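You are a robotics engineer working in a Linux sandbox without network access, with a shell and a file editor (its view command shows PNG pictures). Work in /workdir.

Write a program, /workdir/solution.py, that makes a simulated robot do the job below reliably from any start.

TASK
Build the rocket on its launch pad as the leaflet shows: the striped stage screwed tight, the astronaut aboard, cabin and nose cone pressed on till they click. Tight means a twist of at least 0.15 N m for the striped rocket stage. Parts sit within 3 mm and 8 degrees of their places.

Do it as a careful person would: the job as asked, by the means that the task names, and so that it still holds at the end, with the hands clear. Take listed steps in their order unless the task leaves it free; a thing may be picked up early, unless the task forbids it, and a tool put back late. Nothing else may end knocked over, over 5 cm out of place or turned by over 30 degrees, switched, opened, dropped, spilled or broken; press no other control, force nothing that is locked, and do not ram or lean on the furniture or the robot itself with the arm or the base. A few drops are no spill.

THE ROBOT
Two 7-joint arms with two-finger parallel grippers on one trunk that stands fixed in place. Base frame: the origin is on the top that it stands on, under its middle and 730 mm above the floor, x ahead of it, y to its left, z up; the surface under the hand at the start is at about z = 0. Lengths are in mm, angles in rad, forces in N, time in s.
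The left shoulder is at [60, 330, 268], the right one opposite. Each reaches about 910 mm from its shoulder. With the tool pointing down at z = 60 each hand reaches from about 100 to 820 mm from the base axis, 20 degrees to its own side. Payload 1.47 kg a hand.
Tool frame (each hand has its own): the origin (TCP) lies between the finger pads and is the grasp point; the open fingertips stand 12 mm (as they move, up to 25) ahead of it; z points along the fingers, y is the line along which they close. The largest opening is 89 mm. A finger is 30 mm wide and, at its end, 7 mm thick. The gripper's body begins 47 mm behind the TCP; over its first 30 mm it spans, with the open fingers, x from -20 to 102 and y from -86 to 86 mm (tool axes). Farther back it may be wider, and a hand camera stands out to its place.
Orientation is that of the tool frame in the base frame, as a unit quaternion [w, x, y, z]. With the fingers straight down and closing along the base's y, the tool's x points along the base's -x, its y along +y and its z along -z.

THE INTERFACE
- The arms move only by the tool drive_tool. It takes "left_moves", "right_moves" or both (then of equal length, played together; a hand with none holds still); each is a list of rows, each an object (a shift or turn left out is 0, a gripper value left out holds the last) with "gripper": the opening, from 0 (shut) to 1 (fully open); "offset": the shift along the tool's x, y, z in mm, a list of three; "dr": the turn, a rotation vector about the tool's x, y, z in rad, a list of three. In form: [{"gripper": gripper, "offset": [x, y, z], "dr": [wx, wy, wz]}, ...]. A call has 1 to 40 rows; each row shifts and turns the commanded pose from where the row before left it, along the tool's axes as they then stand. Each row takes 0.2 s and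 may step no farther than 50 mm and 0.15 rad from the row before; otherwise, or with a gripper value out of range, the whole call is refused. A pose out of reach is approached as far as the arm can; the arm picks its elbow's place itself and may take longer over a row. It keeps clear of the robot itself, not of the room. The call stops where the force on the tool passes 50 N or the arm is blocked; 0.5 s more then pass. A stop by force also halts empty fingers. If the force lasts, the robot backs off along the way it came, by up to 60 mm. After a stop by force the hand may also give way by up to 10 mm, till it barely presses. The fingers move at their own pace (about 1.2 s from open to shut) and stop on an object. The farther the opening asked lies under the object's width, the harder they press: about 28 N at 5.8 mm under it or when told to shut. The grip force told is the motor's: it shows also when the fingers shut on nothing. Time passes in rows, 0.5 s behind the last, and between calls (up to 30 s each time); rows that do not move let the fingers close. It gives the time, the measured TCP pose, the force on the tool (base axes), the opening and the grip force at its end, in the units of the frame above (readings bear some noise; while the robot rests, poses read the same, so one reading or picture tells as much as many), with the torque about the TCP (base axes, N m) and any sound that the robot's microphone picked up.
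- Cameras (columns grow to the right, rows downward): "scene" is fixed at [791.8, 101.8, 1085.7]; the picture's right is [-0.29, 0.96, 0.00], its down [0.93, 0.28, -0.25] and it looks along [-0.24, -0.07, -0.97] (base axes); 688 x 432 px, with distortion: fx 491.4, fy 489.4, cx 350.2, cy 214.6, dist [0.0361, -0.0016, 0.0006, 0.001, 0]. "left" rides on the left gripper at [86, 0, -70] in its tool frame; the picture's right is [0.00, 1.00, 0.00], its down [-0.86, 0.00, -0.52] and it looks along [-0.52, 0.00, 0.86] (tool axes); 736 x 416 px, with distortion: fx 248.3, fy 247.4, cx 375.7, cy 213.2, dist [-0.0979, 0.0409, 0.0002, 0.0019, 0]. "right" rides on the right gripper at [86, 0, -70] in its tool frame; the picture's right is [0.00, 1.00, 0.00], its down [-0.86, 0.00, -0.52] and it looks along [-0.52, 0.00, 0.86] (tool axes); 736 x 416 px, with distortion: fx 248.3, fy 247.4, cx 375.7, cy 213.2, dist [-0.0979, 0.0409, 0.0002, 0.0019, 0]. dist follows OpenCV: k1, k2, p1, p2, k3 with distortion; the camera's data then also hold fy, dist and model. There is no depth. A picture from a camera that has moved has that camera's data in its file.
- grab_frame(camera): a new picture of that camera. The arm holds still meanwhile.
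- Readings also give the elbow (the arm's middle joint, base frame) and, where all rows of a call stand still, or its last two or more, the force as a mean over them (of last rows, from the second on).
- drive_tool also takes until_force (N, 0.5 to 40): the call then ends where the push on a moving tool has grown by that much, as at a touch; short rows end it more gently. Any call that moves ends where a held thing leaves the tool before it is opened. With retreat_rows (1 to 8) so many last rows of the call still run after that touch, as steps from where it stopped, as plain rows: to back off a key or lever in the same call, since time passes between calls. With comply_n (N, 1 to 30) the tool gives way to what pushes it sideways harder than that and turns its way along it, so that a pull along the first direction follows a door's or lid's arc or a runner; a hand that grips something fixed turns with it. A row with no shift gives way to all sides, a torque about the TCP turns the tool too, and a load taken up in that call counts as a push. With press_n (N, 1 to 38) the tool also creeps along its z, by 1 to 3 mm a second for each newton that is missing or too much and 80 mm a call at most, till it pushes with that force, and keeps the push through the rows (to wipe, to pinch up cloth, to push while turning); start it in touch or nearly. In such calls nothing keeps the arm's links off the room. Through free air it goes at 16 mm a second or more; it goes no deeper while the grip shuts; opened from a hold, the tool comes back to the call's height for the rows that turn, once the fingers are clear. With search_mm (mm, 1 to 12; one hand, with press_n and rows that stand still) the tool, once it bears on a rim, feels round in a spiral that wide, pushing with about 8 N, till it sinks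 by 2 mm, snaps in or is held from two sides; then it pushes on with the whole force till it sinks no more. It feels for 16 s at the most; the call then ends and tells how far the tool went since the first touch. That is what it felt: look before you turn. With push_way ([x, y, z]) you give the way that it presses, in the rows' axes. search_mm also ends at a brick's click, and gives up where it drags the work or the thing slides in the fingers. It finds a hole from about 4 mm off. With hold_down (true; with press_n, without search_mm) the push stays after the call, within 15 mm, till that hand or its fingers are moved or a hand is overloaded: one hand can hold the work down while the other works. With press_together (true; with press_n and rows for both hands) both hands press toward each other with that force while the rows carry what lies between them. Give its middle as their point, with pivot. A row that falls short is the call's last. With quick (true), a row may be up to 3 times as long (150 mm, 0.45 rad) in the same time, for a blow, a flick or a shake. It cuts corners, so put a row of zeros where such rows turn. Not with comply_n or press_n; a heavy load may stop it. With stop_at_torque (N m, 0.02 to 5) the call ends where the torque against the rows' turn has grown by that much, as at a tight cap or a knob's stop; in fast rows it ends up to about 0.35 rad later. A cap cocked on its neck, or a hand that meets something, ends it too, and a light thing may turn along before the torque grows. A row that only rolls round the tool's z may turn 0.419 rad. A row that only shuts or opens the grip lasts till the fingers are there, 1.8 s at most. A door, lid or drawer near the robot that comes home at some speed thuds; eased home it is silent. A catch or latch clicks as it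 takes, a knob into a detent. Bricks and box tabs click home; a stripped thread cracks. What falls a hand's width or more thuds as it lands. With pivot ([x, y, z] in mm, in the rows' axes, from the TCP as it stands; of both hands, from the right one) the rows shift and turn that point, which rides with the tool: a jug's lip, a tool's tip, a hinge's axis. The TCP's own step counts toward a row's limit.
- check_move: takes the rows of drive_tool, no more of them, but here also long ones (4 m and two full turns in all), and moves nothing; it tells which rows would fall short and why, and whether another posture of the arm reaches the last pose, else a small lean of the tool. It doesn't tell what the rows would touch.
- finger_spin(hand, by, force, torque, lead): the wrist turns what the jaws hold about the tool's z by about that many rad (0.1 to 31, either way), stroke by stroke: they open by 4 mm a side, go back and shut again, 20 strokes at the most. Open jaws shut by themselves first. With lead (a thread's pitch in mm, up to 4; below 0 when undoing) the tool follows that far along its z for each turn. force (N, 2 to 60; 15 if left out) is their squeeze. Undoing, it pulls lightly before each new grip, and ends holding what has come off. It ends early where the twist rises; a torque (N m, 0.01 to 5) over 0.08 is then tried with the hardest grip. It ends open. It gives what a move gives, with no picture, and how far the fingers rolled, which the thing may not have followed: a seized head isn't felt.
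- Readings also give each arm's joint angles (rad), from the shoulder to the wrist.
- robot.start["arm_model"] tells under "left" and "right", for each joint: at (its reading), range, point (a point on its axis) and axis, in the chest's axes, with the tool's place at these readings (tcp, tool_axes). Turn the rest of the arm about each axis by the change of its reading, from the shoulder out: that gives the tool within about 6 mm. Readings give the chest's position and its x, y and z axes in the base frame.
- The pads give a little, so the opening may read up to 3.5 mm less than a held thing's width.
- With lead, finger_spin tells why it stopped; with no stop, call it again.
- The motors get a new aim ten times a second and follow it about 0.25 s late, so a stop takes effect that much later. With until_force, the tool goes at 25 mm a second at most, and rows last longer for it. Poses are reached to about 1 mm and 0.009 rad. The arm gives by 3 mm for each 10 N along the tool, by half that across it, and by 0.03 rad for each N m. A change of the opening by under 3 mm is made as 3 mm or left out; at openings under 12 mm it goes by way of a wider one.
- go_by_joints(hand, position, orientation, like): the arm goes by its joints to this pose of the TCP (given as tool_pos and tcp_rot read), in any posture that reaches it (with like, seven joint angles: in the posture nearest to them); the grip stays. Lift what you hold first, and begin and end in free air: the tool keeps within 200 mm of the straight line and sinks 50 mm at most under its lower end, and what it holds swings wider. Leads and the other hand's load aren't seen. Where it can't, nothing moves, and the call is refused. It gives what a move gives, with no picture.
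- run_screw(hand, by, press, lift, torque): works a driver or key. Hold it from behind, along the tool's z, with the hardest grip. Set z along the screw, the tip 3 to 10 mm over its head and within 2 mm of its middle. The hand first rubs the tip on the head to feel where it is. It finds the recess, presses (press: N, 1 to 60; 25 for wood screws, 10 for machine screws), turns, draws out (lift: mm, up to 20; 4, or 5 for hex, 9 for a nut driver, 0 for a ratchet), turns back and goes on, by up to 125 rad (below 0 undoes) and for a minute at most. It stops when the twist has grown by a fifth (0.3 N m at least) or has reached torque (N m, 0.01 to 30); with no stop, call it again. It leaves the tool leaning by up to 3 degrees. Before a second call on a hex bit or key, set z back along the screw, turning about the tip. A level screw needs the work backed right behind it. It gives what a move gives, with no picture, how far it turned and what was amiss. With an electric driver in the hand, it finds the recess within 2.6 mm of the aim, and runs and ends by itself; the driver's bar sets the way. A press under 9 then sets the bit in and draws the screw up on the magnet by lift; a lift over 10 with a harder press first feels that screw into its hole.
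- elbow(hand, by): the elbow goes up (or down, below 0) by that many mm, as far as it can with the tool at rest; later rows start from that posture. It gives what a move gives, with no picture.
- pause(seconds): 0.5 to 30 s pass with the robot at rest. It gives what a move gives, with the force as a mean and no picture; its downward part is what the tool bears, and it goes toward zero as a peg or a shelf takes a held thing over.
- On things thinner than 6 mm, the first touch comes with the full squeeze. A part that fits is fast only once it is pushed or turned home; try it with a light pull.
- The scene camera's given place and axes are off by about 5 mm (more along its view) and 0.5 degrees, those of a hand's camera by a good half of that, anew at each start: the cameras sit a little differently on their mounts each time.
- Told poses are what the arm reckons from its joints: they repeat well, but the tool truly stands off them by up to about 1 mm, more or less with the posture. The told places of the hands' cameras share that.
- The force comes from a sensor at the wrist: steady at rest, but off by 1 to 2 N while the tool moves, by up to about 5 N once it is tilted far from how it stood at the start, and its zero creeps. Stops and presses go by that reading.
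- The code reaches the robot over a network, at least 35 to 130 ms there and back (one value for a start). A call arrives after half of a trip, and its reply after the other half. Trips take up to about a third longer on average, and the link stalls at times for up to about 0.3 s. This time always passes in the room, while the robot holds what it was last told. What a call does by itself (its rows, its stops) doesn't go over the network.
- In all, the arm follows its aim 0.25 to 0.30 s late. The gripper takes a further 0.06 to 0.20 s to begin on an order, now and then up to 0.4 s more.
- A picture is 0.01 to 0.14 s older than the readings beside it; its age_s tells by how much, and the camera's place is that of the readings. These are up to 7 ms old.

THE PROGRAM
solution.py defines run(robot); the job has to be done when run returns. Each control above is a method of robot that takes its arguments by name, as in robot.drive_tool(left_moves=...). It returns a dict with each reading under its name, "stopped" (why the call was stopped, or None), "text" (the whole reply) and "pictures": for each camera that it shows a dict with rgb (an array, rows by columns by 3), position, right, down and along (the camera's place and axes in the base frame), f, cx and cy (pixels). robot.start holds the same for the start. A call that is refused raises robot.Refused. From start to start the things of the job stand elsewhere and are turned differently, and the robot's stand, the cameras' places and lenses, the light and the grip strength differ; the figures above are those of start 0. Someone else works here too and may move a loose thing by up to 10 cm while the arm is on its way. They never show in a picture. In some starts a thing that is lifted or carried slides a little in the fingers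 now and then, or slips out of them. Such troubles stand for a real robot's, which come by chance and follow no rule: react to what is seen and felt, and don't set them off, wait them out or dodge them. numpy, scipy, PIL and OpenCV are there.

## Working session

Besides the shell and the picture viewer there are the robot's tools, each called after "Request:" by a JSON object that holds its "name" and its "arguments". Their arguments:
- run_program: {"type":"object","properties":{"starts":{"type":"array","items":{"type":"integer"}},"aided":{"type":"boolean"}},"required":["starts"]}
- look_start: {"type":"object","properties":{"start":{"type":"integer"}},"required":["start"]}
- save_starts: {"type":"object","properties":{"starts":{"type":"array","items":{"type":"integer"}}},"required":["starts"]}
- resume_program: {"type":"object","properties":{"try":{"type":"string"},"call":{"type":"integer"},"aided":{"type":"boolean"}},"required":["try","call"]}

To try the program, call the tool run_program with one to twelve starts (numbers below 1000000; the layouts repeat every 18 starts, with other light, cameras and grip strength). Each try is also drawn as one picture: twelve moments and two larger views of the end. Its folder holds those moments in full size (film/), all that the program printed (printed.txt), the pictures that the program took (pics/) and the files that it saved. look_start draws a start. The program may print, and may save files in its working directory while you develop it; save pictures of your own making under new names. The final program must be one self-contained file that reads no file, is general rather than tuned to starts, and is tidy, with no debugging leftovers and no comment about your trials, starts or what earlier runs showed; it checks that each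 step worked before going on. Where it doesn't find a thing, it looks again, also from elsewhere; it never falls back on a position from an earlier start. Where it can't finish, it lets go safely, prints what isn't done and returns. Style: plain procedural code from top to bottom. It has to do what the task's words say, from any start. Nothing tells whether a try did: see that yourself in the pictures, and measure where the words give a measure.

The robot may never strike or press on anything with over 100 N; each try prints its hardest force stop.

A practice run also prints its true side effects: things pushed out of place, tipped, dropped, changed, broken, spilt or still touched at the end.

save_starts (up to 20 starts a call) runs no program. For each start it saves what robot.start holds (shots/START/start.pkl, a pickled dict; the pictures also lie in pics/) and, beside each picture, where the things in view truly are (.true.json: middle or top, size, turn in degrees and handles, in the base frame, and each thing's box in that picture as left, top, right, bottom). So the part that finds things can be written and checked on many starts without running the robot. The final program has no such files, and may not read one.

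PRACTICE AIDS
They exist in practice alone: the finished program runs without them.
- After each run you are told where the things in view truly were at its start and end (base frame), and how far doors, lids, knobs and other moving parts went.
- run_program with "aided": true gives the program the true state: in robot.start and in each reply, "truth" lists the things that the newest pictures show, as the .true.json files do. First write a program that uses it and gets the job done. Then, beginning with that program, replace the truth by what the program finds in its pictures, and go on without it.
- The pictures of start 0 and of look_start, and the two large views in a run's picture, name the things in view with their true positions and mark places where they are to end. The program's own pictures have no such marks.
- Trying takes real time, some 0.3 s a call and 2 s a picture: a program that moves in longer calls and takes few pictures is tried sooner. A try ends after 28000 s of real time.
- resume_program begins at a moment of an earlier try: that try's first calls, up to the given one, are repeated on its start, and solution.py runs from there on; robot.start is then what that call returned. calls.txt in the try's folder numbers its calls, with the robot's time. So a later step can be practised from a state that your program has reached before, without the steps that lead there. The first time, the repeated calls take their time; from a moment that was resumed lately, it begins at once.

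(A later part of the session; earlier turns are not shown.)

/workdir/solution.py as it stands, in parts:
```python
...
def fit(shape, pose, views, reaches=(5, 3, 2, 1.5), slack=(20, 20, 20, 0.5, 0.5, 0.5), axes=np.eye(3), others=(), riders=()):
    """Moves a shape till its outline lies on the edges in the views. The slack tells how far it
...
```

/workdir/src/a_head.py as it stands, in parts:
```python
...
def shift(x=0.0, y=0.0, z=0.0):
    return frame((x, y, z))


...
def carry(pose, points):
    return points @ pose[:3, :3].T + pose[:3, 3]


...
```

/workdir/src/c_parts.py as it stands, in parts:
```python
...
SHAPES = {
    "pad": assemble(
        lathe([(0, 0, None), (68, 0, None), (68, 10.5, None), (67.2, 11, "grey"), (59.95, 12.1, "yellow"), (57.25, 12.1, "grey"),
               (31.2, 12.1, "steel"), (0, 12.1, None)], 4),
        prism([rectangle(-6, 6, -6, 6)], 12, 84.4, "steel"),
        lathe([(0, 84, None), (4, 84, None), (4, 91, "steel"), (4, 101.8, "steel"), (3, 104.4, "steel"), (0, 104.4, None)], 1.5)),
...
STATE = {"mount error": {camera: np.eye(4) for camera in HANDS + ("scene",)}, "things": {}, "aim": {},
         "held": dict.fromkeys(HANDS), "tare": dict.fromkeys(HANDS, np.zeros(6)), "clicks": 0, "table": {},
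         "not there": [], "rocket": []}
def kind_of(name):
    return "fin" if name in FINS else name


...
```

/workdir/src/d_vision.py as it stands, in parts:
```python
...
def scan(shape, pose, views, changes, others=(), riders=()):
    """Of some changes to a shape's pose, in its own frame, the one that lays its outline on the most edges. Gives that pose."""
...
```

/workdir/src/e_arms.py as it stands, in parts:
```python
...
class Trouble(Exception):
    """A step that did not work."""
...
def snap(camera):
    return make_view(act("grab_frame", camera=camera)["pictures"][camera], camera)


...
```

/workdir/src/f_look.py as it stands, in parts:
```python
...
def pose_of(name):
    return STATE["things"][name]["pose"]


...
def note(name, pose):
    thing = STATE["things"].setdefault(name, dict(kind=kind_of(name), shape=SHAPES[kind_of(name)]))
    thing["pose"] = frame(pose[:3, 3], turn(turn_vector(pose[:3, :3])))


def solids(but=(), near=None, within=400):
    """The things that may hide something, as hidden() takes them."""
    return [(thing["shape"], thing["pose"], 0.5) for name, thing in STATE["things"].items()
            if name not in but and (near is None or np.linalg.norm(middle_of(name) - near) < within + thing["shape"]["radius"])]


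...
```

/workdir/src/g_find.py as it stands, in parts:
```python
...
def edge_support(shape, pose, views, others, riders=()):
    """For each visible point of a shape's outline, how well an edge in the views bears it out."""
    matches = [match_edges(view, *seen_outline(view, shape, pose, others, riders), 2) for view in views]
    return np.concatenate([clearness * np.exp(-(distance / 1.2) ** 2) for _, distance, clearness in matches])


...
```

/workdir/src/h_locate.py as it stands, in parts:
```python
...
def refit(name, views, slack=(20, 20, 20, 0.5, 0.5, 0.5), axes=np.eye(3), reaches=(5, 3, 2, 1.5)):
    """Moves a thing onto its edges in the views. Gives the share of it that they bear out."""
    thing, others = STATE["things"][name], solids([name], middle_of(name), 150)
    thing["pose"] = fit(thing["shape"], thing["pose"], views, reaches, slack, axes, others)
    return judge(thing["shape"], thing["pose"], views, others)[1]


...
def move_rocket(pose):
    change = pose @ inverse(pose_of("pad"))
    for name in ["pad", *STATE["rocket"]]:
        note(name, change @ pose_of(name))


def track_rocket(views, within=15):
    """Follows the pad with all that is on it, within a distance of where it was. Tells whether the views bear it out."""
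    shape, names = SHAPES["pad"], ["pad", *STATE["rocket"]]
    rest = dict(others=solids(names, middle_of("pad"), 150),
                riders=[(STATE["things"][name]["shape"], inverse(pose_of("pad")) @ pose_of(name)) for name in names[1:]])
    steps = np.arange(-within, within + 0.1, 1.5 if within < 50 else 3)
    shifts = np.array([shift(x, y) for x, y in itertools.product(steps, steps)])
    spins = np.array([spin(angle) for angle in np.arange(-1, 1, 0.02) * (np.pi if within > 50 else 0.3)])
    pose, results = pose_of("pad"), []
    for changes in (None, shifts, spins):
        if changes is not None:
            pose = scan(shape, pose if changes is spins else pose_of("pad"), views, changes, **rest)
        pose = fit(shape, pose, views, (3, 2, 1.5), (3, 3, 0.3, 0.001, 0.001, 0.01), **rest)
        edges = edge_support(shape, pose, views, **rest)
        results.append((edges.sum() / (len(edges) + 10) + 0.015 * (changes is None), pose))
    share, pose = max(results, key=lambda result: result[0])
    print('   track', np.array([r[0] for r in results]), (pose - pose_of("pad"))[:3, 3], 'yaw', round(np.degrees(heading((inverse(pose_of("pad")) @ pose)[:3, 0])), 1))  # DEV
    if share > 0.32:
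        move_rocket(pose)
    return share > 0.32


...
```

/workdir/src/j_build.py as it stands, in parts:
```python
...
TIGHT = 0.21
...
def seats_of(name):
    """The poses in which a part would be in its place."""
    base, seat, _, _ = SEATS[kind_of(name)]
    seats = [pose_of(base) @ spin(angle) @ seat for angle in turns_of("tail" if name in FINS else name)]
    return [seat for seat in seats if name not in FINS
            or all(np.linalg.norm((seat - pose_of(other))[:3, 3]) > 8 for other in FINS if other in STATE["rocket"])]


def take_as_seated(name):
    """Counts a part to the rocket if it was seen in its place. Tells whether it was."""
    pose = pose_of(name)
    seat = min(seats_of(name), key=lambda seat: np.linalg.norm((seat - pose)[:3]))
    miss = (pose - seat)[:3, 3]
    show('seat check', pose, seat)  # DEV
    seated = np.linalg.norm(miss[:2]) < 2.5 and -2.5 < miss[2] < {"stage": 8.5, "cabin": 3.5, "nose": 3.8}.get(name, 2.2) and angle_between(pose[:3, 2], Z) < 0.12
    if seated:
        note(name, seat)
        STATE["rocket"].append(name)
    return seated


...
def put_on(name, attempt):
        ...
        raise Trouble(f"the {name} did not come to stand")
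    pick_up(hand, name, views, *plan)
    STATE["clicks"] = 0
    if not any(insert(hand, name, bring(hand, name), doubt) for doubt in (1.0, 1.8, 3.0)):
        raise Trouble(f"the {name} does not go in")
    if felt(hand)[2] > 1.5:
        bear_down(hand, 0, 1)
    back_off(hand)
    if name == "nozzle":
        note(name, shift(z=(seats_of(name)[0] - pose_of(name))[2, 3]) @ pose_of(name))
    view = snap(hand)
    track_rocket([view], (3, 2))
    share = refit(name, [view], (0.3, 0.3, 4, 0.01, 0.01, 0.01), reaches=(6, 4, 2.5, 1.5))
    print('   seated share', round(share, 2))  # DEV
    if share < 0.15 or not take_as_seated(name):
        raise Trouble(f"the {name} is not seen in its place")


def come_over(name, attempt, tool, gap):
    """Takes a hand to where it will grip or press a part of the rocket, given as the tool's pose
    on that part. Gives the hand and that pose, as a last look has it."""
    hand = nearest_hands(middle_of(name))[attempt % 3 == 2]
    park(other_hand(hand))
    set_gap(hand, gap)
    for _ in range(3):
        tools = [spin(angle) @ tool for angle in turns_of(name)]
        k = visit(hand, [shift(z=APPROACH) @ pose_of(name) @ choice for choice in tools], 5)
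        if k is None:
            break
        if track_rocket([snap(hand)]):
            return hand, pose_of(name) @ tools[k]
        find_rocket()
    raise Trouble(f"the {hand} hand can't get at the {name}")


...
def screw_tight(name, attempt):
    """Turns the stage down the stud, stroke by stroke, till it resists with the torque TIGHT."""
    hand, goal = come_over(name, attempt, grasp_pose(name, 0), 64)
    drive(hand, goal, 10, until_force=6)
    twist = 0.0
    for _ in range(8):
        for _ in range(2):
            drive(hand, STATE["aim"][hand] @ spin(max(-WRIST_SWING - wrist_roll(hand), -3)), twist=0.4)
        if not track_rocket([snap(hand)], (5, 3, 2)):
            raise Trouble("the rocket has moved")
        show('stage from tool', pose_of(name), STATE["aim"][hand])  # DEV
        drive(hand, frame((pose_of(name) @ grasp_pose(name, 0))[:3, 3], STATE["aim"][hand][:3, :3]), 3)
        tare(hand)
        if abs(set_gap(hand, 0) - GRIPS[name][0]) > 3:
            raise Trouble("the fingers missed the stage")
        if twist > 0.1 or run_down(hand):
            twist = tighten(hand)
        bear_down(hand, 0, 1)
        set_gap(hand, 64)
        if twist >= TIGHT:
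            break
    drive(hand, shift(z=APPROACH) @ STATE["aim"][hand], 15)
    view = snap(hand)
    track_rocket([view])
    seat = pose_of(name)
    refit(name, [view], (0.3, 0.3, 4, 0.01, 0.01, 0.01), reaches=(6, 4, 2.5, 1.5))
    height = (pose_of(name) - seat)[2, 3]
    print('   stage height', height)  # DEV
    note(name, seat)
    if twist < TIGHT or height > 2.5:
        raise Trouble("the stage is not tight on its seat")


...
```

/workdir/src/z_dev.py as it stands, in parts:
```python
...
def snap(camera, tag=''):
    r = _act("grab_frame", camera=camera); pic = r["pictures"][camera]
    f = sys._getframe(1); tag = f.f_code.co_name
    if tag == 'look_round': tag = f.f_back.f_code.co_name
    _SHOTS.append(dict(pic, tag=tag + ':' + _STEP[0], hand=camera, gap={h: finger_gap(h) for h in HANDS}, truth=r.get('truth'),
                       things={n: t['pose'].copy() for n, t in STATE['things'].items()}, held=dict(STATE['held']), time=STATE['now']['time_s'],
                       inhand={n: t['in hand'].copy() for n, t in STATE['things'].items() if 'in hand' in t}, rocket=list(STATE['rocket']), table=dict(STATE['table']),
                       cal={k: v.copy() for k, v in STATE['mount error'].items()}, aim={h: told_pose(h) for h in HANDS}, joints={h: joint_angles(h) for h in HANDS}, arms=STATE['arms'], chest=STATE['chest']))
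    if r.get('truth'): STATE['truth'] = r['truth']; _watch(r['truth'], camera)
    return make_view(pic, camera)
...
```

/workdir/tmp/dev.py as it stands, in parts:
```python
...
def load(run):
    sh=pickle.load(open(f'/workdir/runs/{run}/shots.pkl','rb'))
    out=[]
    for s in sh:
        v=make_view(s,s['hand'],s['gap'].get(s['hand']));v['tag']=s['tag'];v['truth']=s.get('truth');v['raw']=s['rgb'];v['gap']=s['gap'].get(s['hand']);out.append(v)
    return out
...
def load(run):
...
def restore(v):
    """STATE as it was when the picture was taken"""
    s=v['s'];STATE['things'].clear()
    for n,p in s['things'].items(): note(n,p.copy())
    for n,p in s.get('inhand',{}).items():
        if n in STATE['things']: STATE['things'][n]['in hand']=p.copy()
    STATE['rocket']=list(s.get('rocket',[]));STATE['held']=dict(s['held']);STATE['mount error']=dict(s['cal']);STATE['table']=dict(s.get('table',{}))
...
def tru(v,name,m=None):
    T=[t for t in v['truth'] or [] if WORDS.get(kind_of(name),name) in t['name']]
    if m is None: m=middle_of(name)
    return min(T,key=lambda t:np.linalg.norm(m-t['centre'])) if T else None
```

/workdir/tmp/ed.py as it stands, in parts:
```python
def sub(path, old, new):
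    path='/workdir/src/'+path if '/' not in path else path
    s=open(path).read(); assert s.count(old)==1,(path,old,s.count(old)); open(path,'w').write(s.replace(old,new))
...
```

```bash
cd /workdir && cat src/g_find.py; cat tmp/dev.py tmp/ed.py build.sh
```

```text
# ------------------------------------------------------------------------------------- finding

# The ranges of each paint's warmth (red over blue), tint (green over both) and lightness, as
# logarithms of their ratios to the table's, and of the share of print around it.
PAINTS = {
    "red": dict(warmth=(0.4, 9), tint=(-9, -0.12)),
    "orange": dict(warmth=(0.55, 9), tint=(-0.14, 0.2)),
    "wood": dict(warmth=(0.25, 0.7), tint=(0.0, 0.2)),
    "yellow": dict(warmth=(0.015, 0.9), lightness=(-0.1, 9)),
    "blue": dict(warmth=(-9, -0.4)),
    "bluish": dict(warmth=(-9, -0.21)),
    "glass": dict(warmth=(-9, -0.21)),
    "slate": dict(warmth=(-0.28, -0.115), lightness=(-9, 0.1)),
    "grey": dict(warmth=(-0.14, -0.035), lightness=(-0.1, 0.35)),
    "steel": dict(warmth=(-0.2, -0.035)),
    "white": dict(warmth=(-0.2, 0.1), lightness=(0.17, 9)),
    "black": dict(lightness=(-9, -0.6)),
    "paper": dict(warmth=(-0.07, 0.12), print=(0.5, 9)),
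}

# For each kind of thing: the leans of its axis in which it can rest, the turn about that axis that
# leaves it as it was (0 for any), and the paint that it is first noticed by.
LOOKS = {
    "leaflet": ((0,), 2 * np.pi, "paper"),
    "fin board": ((0,), 2 * np.pi, "slate"),
    "hull board": ((0,), np.pi, "slate"),
    "pad": ((0,), np.pi / 2, "grey"),
    "nozzle": ((0, 1.97, np.pi), 0, "black"),
    "tail": ((0, 1.57, np.pi), np.pi / 2, "white"),
    "fin": ((0, 1.57, -1.57), 2 * np.pi, "red"),
    "ring": ((0, 1.57), 0, "blue"),
    "stage": ((0, 1.57, np.pi), 0, "white"),
    "cabin": ((0, 1.57, np.pi), 0, "blue"),
    "astronaut": ((0, 1.57), 0, "orange"),
    "nose": ((0, 1.85), 0, "red"),
}
FURNITURE = ("leaflet", "fin board", "hull board", "pad")

# Steps (shift and turn) that shake a doubtful fit out of a wrong match: each tips a part about its foot.
SHAKES = [size * np.r_[15 * level(angle), level(angle + np.pi / 2)] for size in (0.35, 0.2) for angle in np.arange(6) * np.pi / 3 + size * 3]


def cover(view, mask, points):
    """Blacks out in a mask what the hull of some points covers."""
    points = points[carry(inverse(camera_pose(view)), points)[:, 2] > 12]
    if len(points) > 2:
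        cv2.fillConvexPoly(mask, cv2.convexHull(np.clip(project(view, points), -3000, 3000).astype(np.int32)), 0)


def mask_robot(view):
    """Notes which pixels show no arm at all, and which at least not the arm of the other hand."""
    directions = unit([d for d in itertools.product((-1, 0, 1), repeat=3) if any(d)])
    mask = np.ones(view["rgb"].shape[:2], np.float32)
    if view["camera"] in HANDS:
        mask[-40:, 130:-110] = 0
    for hand in sorted(HANDS, key=lambda hand: hand == view["camera"]):
        view["unobstructed"] = mask.copy() if hand == view["camera"] else mask
        (centres,), radii = arm_balls(hand, joint_angles(hand)[None], finger_gap(hand))
        for centre, radius in zip(centres, radii):
            if np.linalg.norm(centre - view["told"][:3, 3]) > radius + 25:
                cover(view, mask, centre + (radius + 2) * directions)
    view["free"] = mask


def gauge_table(views):
    """Notes the table's colour as each camera shows it."""
    grid = np.array(list(itertools.product(range(200, 660, 12), range(-600, 600, 12), [0.0])))
    for camera in {view["camera"] for view in views}:
        colours = []
        for view in (view for view in views if view["camera"] == camera):
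            pixels = project(view, grid)
            colours.append(np.log(sample(view["rgb"], pixels)[:, 0] + 4)[in_picture(view, pixels) & (sample(view["free"], pixels)[:, 0] == 1)])
        colours = np.vstack(colours)
        warmth = colours[:, 0] - colours[:, 2]
        usual = max(warmth[::20], key=lambda value: (np.abs(warmth - value) < 0.02).sum())
        STATE["table"][camera] = np.median(colours[np.abs(warmth - usual) < 0.03], 0)


def in_range(values, low, high, blur):
    return (np.tanh((values - low) / (blur + 0.15 * abs(low))) - np.tanh((values - high) / (blur + 0.15 * abs(high)))) / 2


def paint_map(view, paint):
    """How well each pixel fits a paint, from 0 to 1."""
    if "colours" not in view:
        logs = (np.log(view["rgb"] + 4) - STATE["table"][view["camera"]]).astype(np.float32)
        warmth, bright = logs[..., 0] - logs[..., 2], logs.max(2)
        slate = in_range(warmth, *PAINTS["slate"]["warmth"], 0.012)
        ground = (slate + in_range(warmth, -0.035, 0.035, 0.012)) * view["free"] * (bright > -0.9) + 1e-4
        total, weight = (cv2.blur(cv2.blur(image.astype(np.float32), (91, 91)), (91, 91)) for image in (ground * (bright + 0.25 * slate), ground))
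        ink = (cv2.morphologyEx(bright, cv2.MORPH_BLACKHAT, np.ones((5, 5))) > 0.08) & (bright > -0.7)
        view["colours"] = dict(warmth=warmth, tint=logs[..., 1] - logs[..., ::2].mean(2),
                               print=cv2.blur(cv2.morphologyEx(ink.astype(np.float32), cv2.MORPH_CLOSE, np.ones((37, 37))), (7, 7)),
                               lightness=bright - total / weight + np.clip(view["rgb"].min(2) - 215, 0, 30) / 200)
    if paint not in view:
        view[paint] = np.prod([in_range(view["colours"][key], *limits, 0.04 if key == "lightness" else 0.012)
                               for key, limits in PAINTS[paint].items()], 0).astype(np.float32)
    return view[paint]


def unexplained(view, names):
    """A mask of the pixels that neither the robot nor a known thing takes, save for the named ones and the flat ones."""
    mask = view["free"].copy()
    for name, thing in STATE["things"].items():
        if name not in names and name not in FURNITURE[1:]:
            for piece in thing["shape"]["pieces"]:
                cover(view, mask, carry(thing["pose"], piece["corners"]))
    mask[[0, -1]] = mask[:, [0, -1]] = 0
    return mask


def view_weight(view, points):
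    return (view["focal"][0] / np.maximum(np.linalg.norm(points - view["told"][:3, 3], axis=-1), 200)) ** 2


def sureness(paint, upward):
    """How surely a paint shows as such on a side that faces so far up: white is shaded, glass gleams."""
    return np.clip(upward, 0.3, 1) if paint == "white" else 0.15 if paint == "glass" else 1


def paint_scores(shape, poses, views, maps):
    """How much of the right paint the shape would cover in each pose, less the wrong paint."""
    some = slice(240)
    points = shape["spots"][some] @ poses[:, :3, :3].transpose(0, 2, 1) + poses[:, None, :3, 3]
    normals = shape["normals"][some] @ poses[:, :3, :3].transpose(0, 2, 1)
    total = np.zeros(len(poses))
    for view, images in zip(views, maps):
        pixels = project(view, points)
        areas = np.maximum((normals * unit(view["told"][:3, 3] - points)).sum(2), 0) * view_weight(view, poses[:1, :3, 3])
        for paint, image in images.items():
            own = shape["paints"][some] == paint
            if own.any():
                total += (np.maximum(sample(image, pixels[:, own]), -sureness(paint, normals[:, own, 2])) * areas[:, own]).sum(1)
    return total


def likely_places(kind, views, maps, middle, within):
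    """The places where a patch of the shape's main paint and size is seen."""
    shape, paint = SHAPES[kind], LOOKS[kind][2]
    pitch = shape["radius"] / 8
    steps = np.arange(-within - 3 * shape["radius"], within + 3 * shape["radius"], pitch)
    grid = np.stack(np.meshgrid(middle[0] + steps, middle[1] + steps, 6 + 0.8 * shape["spots"][shape["paints"] == paint, 2].mean()), -1)[:, :, 0]
    heat, weight = 0, 0.1
    for view, images in zip(views, maps):
        values, share = sample(images[paint], project(view, grid)), view_weight(view, grid)
        heat, weight = heat + share * np.maximum(values, 0), weight + share * np.abs(values)
    heat = cv2.GaussianBlur(heat / weight, (0, 0), 2.5)
    heat -= np.max([cv2.morphologyEx(heat, cv2.MORPH_OPEN, line.astype(np.uint8)) for line in (np.ones((1, 29)), np.ones((29, 1)), np.eye(21), np.eye(21)[::-1])], 0)
    peaks = (heat == cv2.dilate(heat, np.ones((9, 9)))) & (heat > 0.03) & (np.linalg.norm((grid - middle)[..., :2], axis=2) < within)
    return grid[peaks][np.argsort(-heat[peaks])[:6]]


def nudged(shape, poses, steps, highest):
    """The poses moved by steps (shift and turn), with the shape's lowest point between the table and a height."""
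    result = poses.copy()
    result[:, :3, :3] = Rotation.from_rotvec(steps[:, 3:]).as_matrix() @ poses[:, :3, :3]
    result[:, :3, 3] += steps[:, :3] + (poses - result)[:, :3, :3] @ shape["middle"]
    lowest = (result[:, 2, :3] @ shape["corners"].T).min(1) + result[:, 2, 3]
    result[:, 2, 3] += np.clip(lowest, 0, highest) - lowest
    return result


def rough_poses(kind, place, views, maps):
    """Nudges every resting pose of a thing at a place toward more of the right paint. Gives scores
    and poses, the best first."""
    shape, (leans, period, _), loose = SHAPES[kind], LOOKS[kind], kind not in FURNITURE
    poses = np.array([shift(*place) @ spin(angle) @ spin(lean, X) @ shift(*-shape["middle"]) for lean in leans
                      for angle in np.arange(0, 2 * np.pi if abs(np.sin(lean)) > 0.1 else max(period, 0.1), np.pi / 6)])
    poses = nudged(shape, poses, np.zeros((len(poses), 6)), 6 * loose)
    ways = np.diag([0.2 * shape["radius"], 0.2 * shape["radius"], 4, 0.13, 0.13, 0.2])[[0, 1, 5, 2, 3, 4][:6 if loose else 3]]
    for scale, count in ((1, 36), (1, 12), (0.7, 8), (0.5, 6), (0.35, 6), (0.25, 5), (0.15, 5), (0.08, 5)):
        steps = np.vstack([np.zeros(6), scale * ways, -scale * ways])
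        scores = paint_scores(shape, nudged(shape, np.repeat(poses, len(steps), 0), np.tile(steps, (len(poses), 1)), 12 * loose), views, maps)
        here, ahead, back = np.split(scores.reshape(len(poses), -1), [1, 1 + len(ways)], 1)
        shares = np.clip((ahead - back) / np.maximum(4 * here - 2 * (ahead + back), 1e-3), -1, 1)
        poses, scores = nudged(shape, poses, scale * shares @ ways, 12 * loose), scores.reshape(len(poses), -1).max(1)
        axes, kept = poses[:, :3, 2] + poses[:, :3, 0] * (period > 2), []
        for k in np.argsort(-scores):
            if all(angle_between(axes[k], axes[other]) > 0.25 for other in kept):
                kept.append(k)
        poses, scores = poses[kept[:count]], scores[kept[:count]]
    return list(zip(scores, poses))


def edge_support(shape, pose, views, others, riders=()):
    """For each visible point of a shape's outline, how well an edge in the views bears it out."""
    matches = [match_edges(view, *seen_outline(view, shape, pose, others, riders), 2) for view in views]
    return np.concatenate([clearness * np.exp(-(distance / 1.2) ** 2) for _, distance, clearness in matches])


def paint_support(shape, pose, views, others):
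    """The share of a shape's visible paint that the views bear out."""
    paints, areas = [], []
    for view in views:
        eye, points = camera_pose(view)[:3, 3], carry(pose, shape["spots"])
        facing, pixels = (shape["normals"] @ pose[:3, :3].T * unit(eye - points)).sum(1), project(view, points)
        seen = (facing > 0.2) & in_picture(view, pixels)
        seen[seen] = ~hidden(points[seen], eye, view["blockers"] + [(shape, pose, 0.6), *others])
        for paint in set(shape["paints"][seen]):
            own = seen & (shape["paints"] == paint)
            paints += list(sample(paint_map(view, paint), pixels[own])[:, 0])
            areas += list(facing[own] * sureness(paint, shape["normals"][own] @ pose[2, :3]) * view_weight(view, points[own]))
    return np.dot(paints, areas) / (np.sum(areas) + 1)


def judge(shape, pose, views, others=()):
    """The evidence for a shape in a pose: all that its edges gather, and the share of its edges and
    paint that the pictures bear out."""
    edges, painted = edge_support(shape, pose, views, others), paint_support(shape, pose, views, others)
    return (edges - 0.2).sum() * painted, edges.sum() / (len(edges) + 10) * painted


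def sharpen(kind, pose, views, others):
    """Fits a kind of thing to the edges, from a rough pose. Gives the evidence, the share borne out and the pose."""
    shape = SHAPES[kind]
    slack = (20, 20, 0.3, 0.002, 0.002, 0.3) if kind in FURNITURE else (10, 10, 10, 0.3, 0.3, 0.5)
    close = max(view_weight(view, pose[:3, 3]) for view in views) > 1
    pose = fit(shape, pose, views, (12, 8, 5, 3, 2)[0 if kind in FURNITURE else 2 - close:], slack, others=others)
    if LOOKS[kind][1] == np.pi / 2:
        pose = max((pose @ spin(angle) for angle in np.arange(9) * np.pi / 18), key=lambda pose: judge(shape, pose, views, others)[0])
        pose = fit(shape, pose, views, (3, 2), slack, others=others)
    return (*judge(shape, pose, views, others), pose)


def sightings(name, views, masks, middle, within, others):
    """The best pose of a thing at each place where it may be, with the share of it that is borne out."""
    kind = kind_of(name)
    shape = SHAPES[kind]
    maps = [{paint: (2 * paint_map(view, paint) - 1) * mask for paint in set(shape["paints"])} for view, mask in zip(views, masks)]
    rough = sorted((rough_poses(kind, place, views, maps) for place in likely_places(kind, views, maps, middle, within)), key=lambda poses: -poses[0][0])
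    groups = [[pose for score, pose in poses if score > max(0.6 * poses[0][0], 0.15 * rough[0][0][0], 0)] for poses in rough[:4]]
    if name in STATE["things"] and np.linalg.norm(middle_of(name) - middle) < within:
        groups.append([pose_of(name), fit(shape, pose_of(name), views, (12, 8, 5), (10, 10, 0.1, 0.002, 0.002, 0.02), others=others)])
    result = []
    for poses in filter(None, groups):
        place = carry(poses[0], shape["middle"])
        nearby = [solid for solid in others if np.linalg.norm(carry(solid[1], solid[0]["middle"]) - place) < solid[0]["radius"] + shape["radius"] + 100]
        best = sorted(views, key=lambda view: -view_weight(view, place) * sample(view["free"], project(view, carry(poses[0], shape["spots"]))).mean()
                      * in_picture(view, project(view, place)))[:3 + 2 * (kind in FURNITURE)]
        entry = max((sharpen(kind, pose, best, nearby) for pose in poses), key=lambda entry: entry[0])
        for step in SHAKES[:len(SHAKES) * (kind not in FURNITURE)]:
            if 0.06 < entry[1] < 0.45:
                entry = max(entry, sharpen(kind, moved(entry[2], step, carry(entry[2], shape["middle"])), best, nearby), key=lambda entry: entry[0])
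        result.append(entry)
    return result


def search(names, views, middle, within):
    """Looks for things within a distance of a place. Gives for those found how much is borne out, and the pose."""
    masks, others = [unexplained(view, names) for view in views], solids(names)
    places, found = [], {}
    for row, name in enumerate(names):
        shape = SHAPES[kind_of(name)]
        for _, share, pose in sorted(sightings(name, views, masks, middle, within, others), key=lambda entry: -entry[0]):
            place = carry(pose, shape["middle"])
            column = next((k for k, other in enumerate(places) if np.linalg.norm(other - place) < 0.7 * shape["radius"]), len(places))
            places += [place] * (column == len(places))
            doubted = any(name == other and np.linalg.norm(place - spot) < 20 for other, spot in STATE["not there"])
            found.setdefault((row, column), (share * (0.5 if doubted and within > 150 else 1), pose))
    gains = [[np.log1p(found.get((row, column), (0,))[0] / 0.05) for column in range(len(places))] for row in range(len(names))]
    return {names[row]: found[row, column] for row, column in zip(*linear_sum_assignment(gains, maximize=True)) if (row, column) in found}
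import pickle,time,sys
import glob
for f in sorted(glob.glob('/workdir/src/[a-m]_*.py')): exec(compile(open(f).read(),f,'exec'))
np.set_printoptions(precision=2,suppress=True,linewidth=170)
def load(run):
    sh=pickle.load(open(f'/workdir/runs/{run}/shots.pkl','rb'))
    out=[]
    for s in sh:
        v=make_view(s,s['hand'],s['gap'].get(s['hand']));v['tag']=s['tag'];v['truth']=s.get('truth');v['raw']=s['rgb'];v['gap']=s['gap'].get(s['hand']);out.append(v)
    return out
def truth(v,name):
    return [t for t in v['truth'] if name in t['name']]
def draw(v,things,size=330,half=None,others=(),at=None,label=''):
    shape,pose=things[0]
    c=project(v,carry(pose,shape['middle']) if at is None else np.array(at,float))
    if half is None: half=np.abs(project(v,carry(pose,shape['corners']))-c).max()*1.25
    k=size/(2*half)
    M=np.array([[k,0,size/2-k*c[0]],[0,k,size/2-k*c[1]]])
    im=cv2.warpAffine(np.ascontiguousarray(v['raw'][...,::-1]),M,(size,size),flags=cv2.INTER_CUBIC)
    for shape,pose in things:
        P,T=seen_outline(v,shape,pose,others)
        if len(P)==0: continue
        g,d,cl=match_edges(v,P,T,2)
        for p,dd,cc in zip(project(v,P)@M[:,:2].T+M[:,2],d,cl):
            cv2.circle(im,(int(p[0]*16),int(p[1]*16)),14,(0,255,0) if abs(dd)<.8 and cc>.3 else (255,0,255),-1,cv2.LINE_AA,4)
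    cv2.putText(im,label,(2,12),0,.42,(0,255,255),1)
    return im
def sheet(ims,cols=4,out='/workdir/tmp/a.png'):
    ims=list(ims)
    while len(ims)%cols: ims.append(np.zeros_like(ims[0]))
    cv2.imwrite(out,np.vstack([np.hstack(ims[i:i+cols]) for i in range(0,len(ims),cols)]))
def dimfit(build,par,groups,fixed=(),cams=False,reaches=(5,4,3,2,2,1.5,1.5),slack=(20,20,20,.5,.5,.5),others=(),psl=2.,vsl=.3):
    """groups: list of [pose, views]; par dict"""
    names=[k for k in par if k not in fixed];p0=dict(par)
    for reach in reaches:
        shape=build(**par);pert=[build(**dict(par,**{k:par[k]+.03})) for k in names]
        nv=sum(len(g[1]) for g in groups)
        n=len(names)+6*len(groups)+12+3*nv;Js=[];rs=[];iv=0;rr=[]
        for gi,(pose,views) in enumerate(groups):
            mid=carry(pose,shape['middle'])
            for v in views:
                P,T=seen_outline(v,shape,pose,others);iv+=1
                if len(P)<5: continue
                g,d,cl=match_edges(v,P,T,reach);w=cl/(1+(d/(.4*reach))**2)/.6;rr.append(d[cl>.3])
                J=np.zeros((len(P),n));eye=carry(inverse(pose),camera_pose(v)[:3,3]);L=carry(inverse(pose),P)
                for k,sp in enumerate(pert):
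                    Q,TQ=outline(sp,eye);D=((L[:,None]-Q[None])**2).sum(-1);j=D.argmin(1)
                    dd=Q[j]-L;dd-=TQ[j]*(dd*TQ[j]).sum(1,keepdims=True);dd[np.linalg.norm(dd,axis=1)>.1]=0
                    J[:,k]=((dd@pose[:3,:3].T)*g).sum(1)/.03
                o=len(names)+6*gi;J[:,o:o+6]=np.c_[g,np.cross(P-mid,g)]
                Cp=camera_pose(v);o=len(names)+6*len(groups)+6*(v['camera']=='right')
                J[:,o:o+6]=-np.c_[g@Cp[:3,:3],np.cross(P-Cp[:3,3],g)@Cp[:3,:3]]
                o=n-3*nv+3*(iv-1);J[:,o:o+3]=g
                Js.append(J*w[:,None]);rs.append(d*w)
        sl=np.r_[[psl]*len(names),list(slack)*len(groups),([5,5,5,.01,.01,.01] if cams else [1e-6]*6)*2,[vsl]*(3*nv)]
        Js.append(np.diag(1/sl));rs.append(np.zeros(n))
        x=np.linalg.lstsq(np.vstack(Js),np.concatenate(rs),rcond=None)[0]
        for k,nm in enumerate(names): par[nm]+=x[k]
        for gi,g in enumerate(groups):
            o=len(names)+6*gi;g[0]=moved(g[0],x[o:o+6],carry(g[0],shape['middle']))
        for i,h in enumerate(HANDS):
            o=len(names)+6*len(groups)+6*i;STATE['mount error'][h]=STATE['mount error'][h]@frame(x[o:o+3],turn(x[o+3:o+6]))
    print({k:round(float(v),2) for k,v in par.items()},'mad px',round(float(np.median(np.abs(np.concatenate(rr)))),3),'view shifts rms',x[n-3*nv:].reshape(-1,3).std(0))
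    for pose,_ in groups: print('  pose',pose[:3,3],'axis',pose[:3,2].round(3),'yaw',round(np.degrees(heading(pose[:3,0])),1))
    if cams:
        for h in HANDS: print(h,STATE['mount error'][h][:3,3],turn_vector(STATE['mount error'][h][:3,:3])*1000)
    return build(**par)
def plane(v,o,u,w,ur,vr,ppm=5,st=10):
    a=np.arange(ur[0],ur[1],1/ppm);b=np.arange(vr[1],vr[0],-1/ppm)
    m=project(v,np.array(o,float)+a[None,:,None]*np.array(u)+b[:,None,None]*np.array(w)).astype(np.float32)
    im=cv2.remap(np.ascontiguousarray(v['raw'][...,::-1]),m[...,0],m[...,1],cv2.INTER_CUBIC)
    for a in range(int(np.ceil(ur[0]/st))*st,ur[1],st):
        x=int((a-ur[0])*ppm);cv2.putText(im,str(a),(x+1,10),0,.35,(0,255,255),1);im[::8,x]=(0,255,255)
    for b in range(int(np.ceil(vr[0]/st))*st,vr[1],st):
        y=min(int((vr[1]-b)*ppm),len(im)-1);cv2.putText(im,str(b),(1,y-1),0,.35,(0,255,255),1);im[y,::8]=(0,255,255)
    return im
def sideview(v,o,ax=Z,z0=-10):
    d=np.array(o)-camera_pose(v)[:3,3];u=unit(np.cross(d,ax))
    return plane(v,o,u,ax,(-38,38),(z0,z0+76))
def topview(v,o,yaw=0):
    return plane(v,o,level(np.radians(yaw)),level(np.radians(yaw+90)),(-38,38),(-38,38))

def load(run):
    sh=pickle.load(open(glob.glob(f'/workdir/runs/{run}*/shots.pkl')[0],'rb'))
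    out=[]
    for s in sh:
        if 'arms' in s:
            STATE.update(arms=s['arms'],chest=s['chest'],now={**{h+'_joint angles':s['joints'][h] for h in HANDS},**{h+'_finger_gap':s['gap'][h] for h in HANDS},**{h+'_tool_pos':s['aim'][h][:3,3] for h in HANDS}})
        v=make_view(s,s['hand']);v.update(tag=s['tag'],truth=s.get('truth'),raw=s['rgb'],gap=s['gap'].get(s['hand']),s=s);out.append(v)
    if 'cal' in sh[-1]: STATE['mount error']=sh[-1]['cal']
    return out
def ls(sh):
    print(' '.join(f"{i}:{v['camera'][0]}:{v['tag']}@{v['s']['time']:.0f}" for i,v in enumerate(sh)))
def crop(v,at,half=70,size=420,label=''):
    c=project(v,np.array(at,float));k=size/(2*half)
    im=cv2.warpAffine(np.ascontiguousarray(v['raw'][...,::-1]),np.array([[k,0,size/2-k*c[0]],[0,k,size/2-k*c[1]]]),(size,size),flags=cv2.INTER_CUBIC)
    cv2.putText(im,label,(2,12),0,.42,(0,255,255),1);return im
def rel(sh,i,j,h):
    v=dict(sh[j]);T=v['tool'] if v['camera']==h else v['s']['aim'][h]
    D=sh[i]['tool']@inverse(T);v['told']=D@v['told'];v['blockers']=[(a,D@b,c) for a,b,c in v['blockers']];return v

def restore(v):
    """STATE as it was when the picture was taken"""
    s=v['s'];STATE['things'].clear()
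    for n,p in s['things'].items(): note(n,p.copy())
    for n,p in s.get('inhand',{}).items():
        if n in STATE['things']: STATE['things'][n]['in hand']=p.copy()
    STATE['rocket']=list(s.get('rocket',[]));STATE['held']=dict(s['held']);STATE['mount error']=dict(s['cal']);STATE['table']=dict(s.get('table',{}))
WORDS=dict(pad='launch pad', nozzle='nozzle', tail='tail', ring='locking', fin='rocket fin', astronaut='astro', stage='stage', cabin='cabin', nose='nose', leaflet='leaflet')
def tru(v,name,m=None):
    T=[t for t in v['truth'] or [] if WORDS.get(kind_of(name),name) in t['name']]
    if m is None: m=middle_of(name)
    return min(T,key=lambda t:np.linalg.norm(m-t['centre'])) if T else None
def sub(path, old, new):
    path='/workdir/src/'+path if '/' not in path else path
    s=open(path).read(); assert s.count(old)==1,(path,old,s.count(old)); open(path,'w').write(s.replace(old,new))
def between_marks(path, a, b, new):
    path='/workdir/src/'+path
    s=open(path).read(); i=s.index(a); j=s.index(b,i) if b else len(s); open(path,'w').write(s[:i]+new+s[j:])
#!/bin/bash
# build.sh [patch file]  -> solution.py (dev) ; "build.sh final" leaves the dev wrapper and "# DEV" lines out
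cd /workdir
if [ "$1" = final ]; then cat src/[a-m]_*.py | grep -v '# DEV$' > solution.py
else cat src/[a-m]_*.py src/z_dev.py $1 > solution.py; fi
python3 -m py_compile solution.py && wc -l solution.py
```

```bash
cd /workdir && cp -r src old/src_0830 && python3 - <<'E'
exec(open('tmp/ed.py').read())
sub('h_locate.py','''    for changes in (None, shifts, spins):
''','''    for changes, credit in ((None, 0.02), (shifts, 0.012), (spins, 0)):
''')
sub('h_locate.py','''        results.append((edges.sum() / (len(edges) + 10) + 0.015 * (changes is None), pose))''','''        results.append((edges.sum() / (len(edges) + 10) + credit, pose))''')
sub('h_locate.py','''    if share > 0.32:
        move_rocket(pose)
    return share > 0.32''','''    if share > 0.28:
        move_rocket(pose)
    return share > 0.28''')
sub('j_build.py','''def take_as_seated(name):
    """Counts a part to the rocket if it was seen in its place. Tells whether it was."""
    pose = pose_of(name)
    seat = min(seats_of(name), key=lambda seat: np.linalg.norm((seat - pose)[:3]))
''','''def nearest_seat(name):
    return min(seats_of(name), key=lambda seat: np.linalg.norm((seat - pose_of(name))[:3]))


def height_over(seat, name, view):
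    """How high a view shows a part over its seat; infinite if it does not show it there at all."""
    shape, others = SHAPES[kind_of(name)], solids([name], seat[:3, 3], 150)
    poses = [seat, scan(shape, seat, [view], np.array([shift(z=height) for height in np.arange(0, 16, 0.5)]), others)]
    poses = [fit(shape, pose, [view], (2.5, 1.5), (0.5, 0.5, 1.5, 0.01, 0.01, 0.02), others=others) for pose in poses]
    shares = [edges.sum() / (len(edges) + 10) for pose in poses for edges in [edge_support(shape, pose, [view], others)]]
    print('   over seat', np.array(shares), np.array([(pose - seat)[2, 3] for pose in poses]))  # DEV
    return (poses[shares[1] > 1.15 * shares[0]] - seat)[2, 3] if max(shares) > 0.2 else np.inf


def take_as_seated(name):
    """Counts a part to the rocket if it was seen in its place. Tells whether it was."""
    pose, seat = pose_of(name), nearest_seat(name)
''')
sub('j_build.py','''    if name == "nozzle":
        note(name, shift(z=(seats_of(name)[0] - pose_of(name))[2, 3]) @ pose_of(name))
    view = snap(hand)
    track_rocket([view], (3, 2))
    share = refit(name, [view], (0.3, 0.3, 4, 0.01, 0.01, 0.01), reaches=(6, 4, 2.5, 1.5))
    print('   seated share', round(share, 2))  # DEV
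    if share < 0.15 or not take_as_seated(name):
''','''    note(name, nearest_seat(name))
    view = snap(hand)
    track_rocket([view])
    note(name, shift(z=min(height_over(nearest_seat(name), name, view), 20)) @ nearest_seat(name))
    if not take_as_seated(name):
''')
sub('j_build.py','track_rocket([snap(hand)], (5, 3, 2))','track_rocket([snap(hand)])')
sub('j_build.py','''    seat = pose_of(name)
    refit(name, [view], (0.3, 0.3, 4, 0.01, 0.01, 0.01), reaches=(6, 4, 2.5, 1.5))
    height = (pose_of(name) - seat)[2, 3]
    print('   stage height', height)  # DEV
    note(name, seat)
    if twist < TIGHT or height > 2.5:''','''    if twist < TIGHT or height_over(pose_of(name), name, view) > 2.5:''')
E
cat > tmp/t34.py <<'E'
exec(open('/workdir/tmp/dev.py').read())
for run in sys.argv[1:]:
    sh=load(run)
    for i,v in enumerate(sh):
        tag,name=v['tag'].split(':')
        if tag in('put_on','screw_tight'):
            restore(v)
            if tag=='put_on': note(name,nearest_seat(name))
            track_rocket([v])
            seat=nearest_seat(name) if tag=='put_on' else pose_of(name)
            t=tru(v,name)
            print(i,v['tag'],round(height_over(seat,name,v),1),'truth',t and round(t['centre'][2]-carry(seat,SHAPES[kind_of(name)]['middle'])[2],1))
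            print('      wrong seat (+8 lower):',round(height_over(shift(z=-8)@seat,name,v),1),' absent:',round(height_over(shift(z=45)@seat,name,v),1))
E
python3 tmp/t34.py 020_start22 020_start23 2>&1 | grep -v '^   track'
```

```text
   over seat [0.5 0.5] [-0.54 -0.54]
Traceback (most recent call last):
  File "/workdir/tmp/t34.py", line 12, in <module>
    print(i,v['tag'],round(height_over(seat,name,v),1),'truth',t and round(t['centre'][2]-carry(seat,SHAPES[kind_of(name)]['middle'])[2],1))
                           ~~~~~~~~~~~^^^^^^^^^^^^^
  File "/workdir/src/j_build.py", line 43, in height_over
    return (poses[shares[1] > 1.15 * shares[0]] - seat)[2, 3] if max(shares) > 0.2 else np.inf
            ~~~~~^^^^^^^^^^^^^^^^^^^^^^^^^^^^^^
TypeError: list indices must be integers or slices, not numpy.bool
```

```bash
cd /workdir && sed -i 's/poses\[shares\[1\] > 1.15 \* shares\[0\]\] - seat/(poses[1] if shares[1] > 1.15 * shares[0] else poses[0]) - seat/' src/j_build.py && python3 tmp/t34.py 020_start22 020_start23 2>&1 | grep -v '^   track' | paste - - - - - | cut -c1-260
```

```text
   over seat [0.5 0.5] [-0.54 -0.54]	24 put_on:nozzle -0.5 truth -0.8	   over seat [0.05 0.49] [-0.07  7.45]	   over seat [0.09 0.08] [0.55 1.49]	      wrong seat (+8 lower): 7.4  absent: inf
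   over seat [0.65 0.65] [0.14 0.18]	30 put_on:tail 0.1 truth -0.8	   over seat [0.39 0.65] [1.07 8.18]	   over seat [0.1 0.1] [ 0.07 14.87]	      wrong seat (+8 lower): 8.2  absent: inf
   over seat [0.5 0.5] [-0.59  0.57]	37 put_on:fin 1 -0.6 truth -1.2	   over seat [0.43 0.5 ] [0.2  7.22]	   over seat [0.02 0.05] [ 0.52 11.21]	      wrong seat (+8 lower): 7.2  absent: inf
   over seat [0.45 0.45] [0.14 0.94]	50 put_on:fin 2 0.1 truth -1.1	   over seat [0.39 0.45] [-0.01  8.15]	   over seat [0.04 0.14] [ 0.48 10.49]	      wrong seat (+8 lower): -0.0  absent: inf
   over seat [0.52 0.52] [-0.56 -0.56]	64 put_on:fin 3 -0.6 truth -0.7	   over seat [0.46 0.53] [0.14 7.12]	   over seat [0.02 0.08] [ 0.21 15.07]	      wrong seat (+8 lower): 7.1  absent: inf
   over seat [0.49 0.49] [-0.6 -0.6]	70 put_on:fin 4 -0.6 truth -0.9	   over seat [0.47 0.51] [0.04 7.02]	   over seat [0.02 0.05] [-0.31 16.21]	      wrong seat (+8 lower): 0.0  absent: inf
   over seat [0.64 0.64] [-0.38 -0.38]	76 put_on:ring -0.4 truth -0.6	   over seat [0.18 0.64] [-0.7  7.5]	   over seat [0.04 0.06] [-0.12 15.15]	      wrong seat (+8 lower): 7.5  absent: inf
   over seat [0.29 0.57] [-0.67  5.88]	82 put_on:stage 5.9 truth 4.4	   over seat [0.3  0.57] [ 0.64 13.87]	   over seat [0.17 0.12] [-1.01  9.97]	      wrong seat (+8 lower): 13.9  absent: inf
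   over seat [0.33 0.65] [-1.24  5.65]	84 screw_tight:stage 5.6 truth 4.3	   over seat [0.27 0.64] [ 1.37 13.65]	   over seat [0.23 0.23] [-0.64 -0.64]	      wrong seat (+8 lower): 13.6  absent: -0.6
   over seat [0.25 0.66] [-0.34  4.57]	85 screw_tight:stage 4.6 truth 3.0	   over seat [0.27 0.66] [ 0.59 12.57]	   over seat [0.14 0.29] [0.02 9.7 ]	      wrong seat (+8 lower): 12.6  absent: 9.7
   over seat [0.28 0.64] [1.14 3.43]	86 screw_tight:stage 3.4 truth 2.3	   over seat [0.28 0.64] [-0.31 11.43]	   over seat [0.18 0.36] [-0.04  9.13]	      wrong seat (+8 lower): 11.4  absent: 9.1
   over seat [0.56 0.64] [1.87 2.49]	87 screw_tight:stage 2.5 truth 1.2	   over seat [0.28 0.64] [-0.78 10.49]	   over seat [0.12 0.15] [0.1  1.06]	      wrong seat (+8 lower): 10.5  absent: inf
   over seat [0.64 0.64] [1.73 1.79]	88 screw_tight:stage 1.7 truth 0.6	   over seat [0.24 0.64] [0.8  9.78]	   over seat [0.12 0.2 ] [0.12 6.91]	      wrong seat (+8 lower): 9.8  absent: inf
   over seat [0.62 0.62] [1.89 2.03]	89 screw_tight:stage 1.9 truth 0.8	   over seat [0.32 0.62] [ 1.45 10.03]	   over seat [0.1  0.11] [-0.05  4.13]	      wrong seat (+8 lower): 10.0  absent: inf
   over seat [0.54 0.54] [-0.43 -0.43]	24 put_on:nozzle -0.4 truth -0.7	   over seat [0.08 0.54] [-0.07  7.57]	   over seat [0.05 0.05] [0.13 0.13]	      wrong seat (+8 lower): 7.6  absent: inf
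   over seat [0.65 0.65] [-0.17 -0.17]	30 put_on:tail -0.2 truth -0.6	   over seat [0.35 0.65] [0.1  7.83]	   over seat [0.12 0.12] [-0.3 -0.3]	      wrong seat (+8 lower): 7.8  absent: inf
   over seat [0.5 0.5] [0.56 0.56]	36 put_on:fin 1 0.6 truth -0.8	   over seat [0.46 0.5 ] [0.12 8.55]	   over seat [0.03 0.06] [-0.02 13.72]	      wrong seat (+8 lower): 0.1  absent: inf
   over seat [0.5 0.5] [-0.21 -0.21]	42 put_on:fin 2 -0.2 truth -0.9	   over seat [0.41 0.5 ] [-0.    7.64]	   over seat [0.04 0.03] [-0.03 13.9 ]	      wrong seat (+8 lower): 7.6  absent: inf
   over seat [0.54 0.54] [0.44 0.81]	48 put_on:fin 3 0.4 truth -0.9	   over seat [0.48 0.54] [0.05 8.62]	   over seat [0.04 0.06] [ 0.61 10.58]	      wrong seat (+8 lower): 0.1  absent: inf
   over seat [0.55 0.55] [-0.42 -0.42]	54 put_on:fin 4 -0.4 truth -0.9	   over seat [0.5  0.55] [0.22 7.58]	   over seat [0.03 0.08] [ 0.31 15.01]	      wrong seat (+8 lower): 0.2  absent: inf
   over seat [0.68 0.68] [0.37 0.37]	60 put_on:ring 0.4 truth -0.2	   over seat [0.25 0.69] [-1.15  8.34]	   over seat [0.05 0.08] [-0.04  8.8 ]	      wrong seat (+8 lower): 8.3  absent: inf
   over seat [0.34 0.67] [-0.82  6.48]	66 put_on:stage 6.5 truth 4.5	   over seat [0.35 0.67] [ 1.4  14.49]	   over seat [0.22 0.22] [-0.29 -0.29]	      wrong seat (+8 lower): 14.5  absent: -0.3
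   over seat [0.27 0.65] [0.62 4.95]	68 screw_tight:stage 5.0 truth 3.4	   over seat [0.32 0.66] [ 0.65 12.96]	   over seat [0.24 0.37] [-0.    9.99]	      wrong seat (+8 lower): 13.0  absent: 10.0
   over seat [0.31 0.69] [1.12 3.78]	69 screw_tight:stage 3.8 truth 2.4	   over seat [0.32 0.69] [-0.17 11.77]	   over seat [0.17 0.32] [0.08 8.76]	      wrong seat (+8 lower): 11.8  absent: 8.8
   over seat [0.58 0.68] [1.92 2.48]	70 screw_tight:stage 2.5 truth 1.3	   over seat [0.26 0.68] [ 0.69 10.48]	   over seat [0.16 0.16] [0.02 0.51]	      wrong seat (+8 lower): 10.5  absent: inf
   over seat [0.67 0.67] [1.37 1.4 ]	71 screw_tight:stage 1.4 truth 0.2	   over seat [0.37 0.67] [1.2  9.39]	   over seat [0.15 0.26] [0.01 6.26]	      wrong seat (+8 lower): 9.4  absent: 6.3
   over seat [0.67 0.67] [0.43 0.43]	72 screw_tight:stage 0.4 truth -1.0	   over seat [0.37 0.67] [0.33 8.42]	   over seat [0.13 0.27] [-0.06  5.09]	      wrong seat (+8 lower): 8.4  absent: 5.1
   over seat [0.66 0.66] [-0.09 -0.09]	73 screw_tight:stage -0.1 truth -1.4	   over seat [0.36 0.66] [0.24 7.9 ]	   over seat [0.11 0.13] [-0.09 15.36]	      wrong seat (+8 lower): 7.9  absent: inf
```

```bash
cd /workdir && python3 - <<'E'
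exec(open('tmp/ed.py').read())
sub('j_build.py','shares[1] > 1.15 * shares[0]','shares[1] > shares[0] + 0.02')
sub('j_build.py','''def take_as_seated(name):''','''def sight_on_rocket(name, hand):
    """Looks where the rocket is and how high over its seat a part stands. Gives that height."""
    view = snap(hand)
    if not track_rocket([view]):
        return np.inf
    height = height_over(nearest_seat(name), name, view)
    note(name, shift(z=min(height, 20)) @ nearest_seat(name))
    return height


def take_as_seated(name):''')
sub('j_build.py','''    note(name, nearest_seat(name))
    view = snap(hand)
    track_rocket([view])
    note(name, shift(z=min(height_over(nearest_seat(name), name, view), 20)) @ nearest_seat(name))
    if not take_as_seated(name):
''','''    if sight_on_rocket(name, hand) > 10 or not take_as_seated(name):
''')
sub('j_build.py','''        note(name, seat)
        STATE["rocket"].append(name)''','''        note(name, shift(z=miss[2] * (name == "stage")) @ seat)
        STATE["rocket"].append(name)''')
sub('j_build.py','''        if not track_rocket([snap(hand)]):
            raise Trouble("the rocket has moved")''','''        if sight_on_rocket(name, hand) > 10:
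            raise Trouble("the stage is not seen on its stud")''')
sub('j_build.py','''    view = snap(hand)
    track_rocket([view])
    if twist < TIGHT or height_over(pose_of(name), name, view) > 2.5:
        raise Trouble("the stage is not tight on its seat")''','''    if sight_on_rocket(name, hand) > 2.5 or twist < TIGHT:
        raise Trouble("the stage is not tight on its seat")
    note(name, nearest_seat(name))''')
sub('z_dev.py',"if tag == 'look_round': tag = f.f_back.f_code.co_name","if tag in ('look_round', 'sight_on_rocket'): tag = f.f_back.f_code.co_name")
E
sed -n 20,75p src/j_build.py; bash build.sh
```

```text
THREAD_PITCH = 1.25
WRIST_SWING = 2.6


def seats_of(name):
    """The poses in which a part would be in its place."""
    base, seat, _, _ = SEATS[kind_of(name)]
    seats = [pose_of(base) @ spin(angle) @ seat for angle in turns_of("tail" if name in FINS else name)]
    return [seat for seat in seats if name not in FINS
            or all(np.linalg.norm((seat - pose_of(other))[:3, 3]) > 8 for other in FINS if other in STATE["rocket"])]


def nearest_seat(name):
    return min(seats_of(name), key=lambda seat: np.linalg.norm((seat - pose_of(name))[:3]))


def height_over(seat, name, view):
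    """How high a view shows a part over its seat; infinite if it does not show it there at all."""
    shape, others = SHAPES[kind_of(name)], solids([name], seat[:3, 3], 150)
    poses = [seat, scan(shape, seat, [view], np.array([shift(z=height) for height in np.arange(0, 16, 0.5)]), others)]
    poses = [fit(shape, pose, [view], (2.5, 1.5), (0.5, 0.5, 1.5, 0.01, 0.01, 0.02), others=others) for pose in poses]
    shares = [edges.sum() / (len(edges) + 10) for pose in poses for edges in [edge_support(shape, pose, [view], others)]]
    print('   over seat', np.array(shares), np.array([(pose - seat)[2, 3] for pose in poses]))  # DEV
    return ((poses[1] if shares[1] > shares[0] + 0.02 else poses[0]) - seat)[2, 3] if max(shares) > 0.2 else np.inf


def sight_on_rocket(name, hand):
    """Looks where the rocket is and how high over its seat a part stands. Gives that height."""
    view = snap(hand)
    if not track_rocket([view]):
        return np.inf
    height = height_over(nearest_seat(name), name, view)
    note(name, shift(z=min(height, 20)) @ nearest_seat(name))
    return height


def take_as_seated(name):
    """Counts a part to the rocket if it was seen in its place. Tells whether it was."""
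    pose, seat = pose_of(name), nearest_seat(name)
    miss = (pose - seat)[:3, 3]
    show('seat check', pose, seat)  # DEV
    seated = np.linalg.norm(miss[:2]) < 2.5 and -2.5 < miss[2] < {"stage": 8.5, "cabin": 3.5, "nose": 3.8}.get(name, 2.2) and angle_between(pose[:3, 2], Z) < 0.12
    if seated:
        note(name, shift(z=miss[2] * (name == "stage")) @ seat)
        STATE["rocket"].append(name)
    return seated


def bring(hand, name):
    """Carries the held part over its seat and measures both there. Gives the tool's pose at the seat."""
    thing = STATE["things"][name]
    base, _, entry, _ = SEATS[thing["kind"]]
    for _ in range(4):
        k = visit(hand, [shift(z=entry + 14) @ seat @ inverse(thing["in hand"]) for seat in seats_of(name)], 3)
        if k is None:
            raise Trouble(f"the {hand} hand can't bring the {name} to the rocket")
1893 solution.py
```

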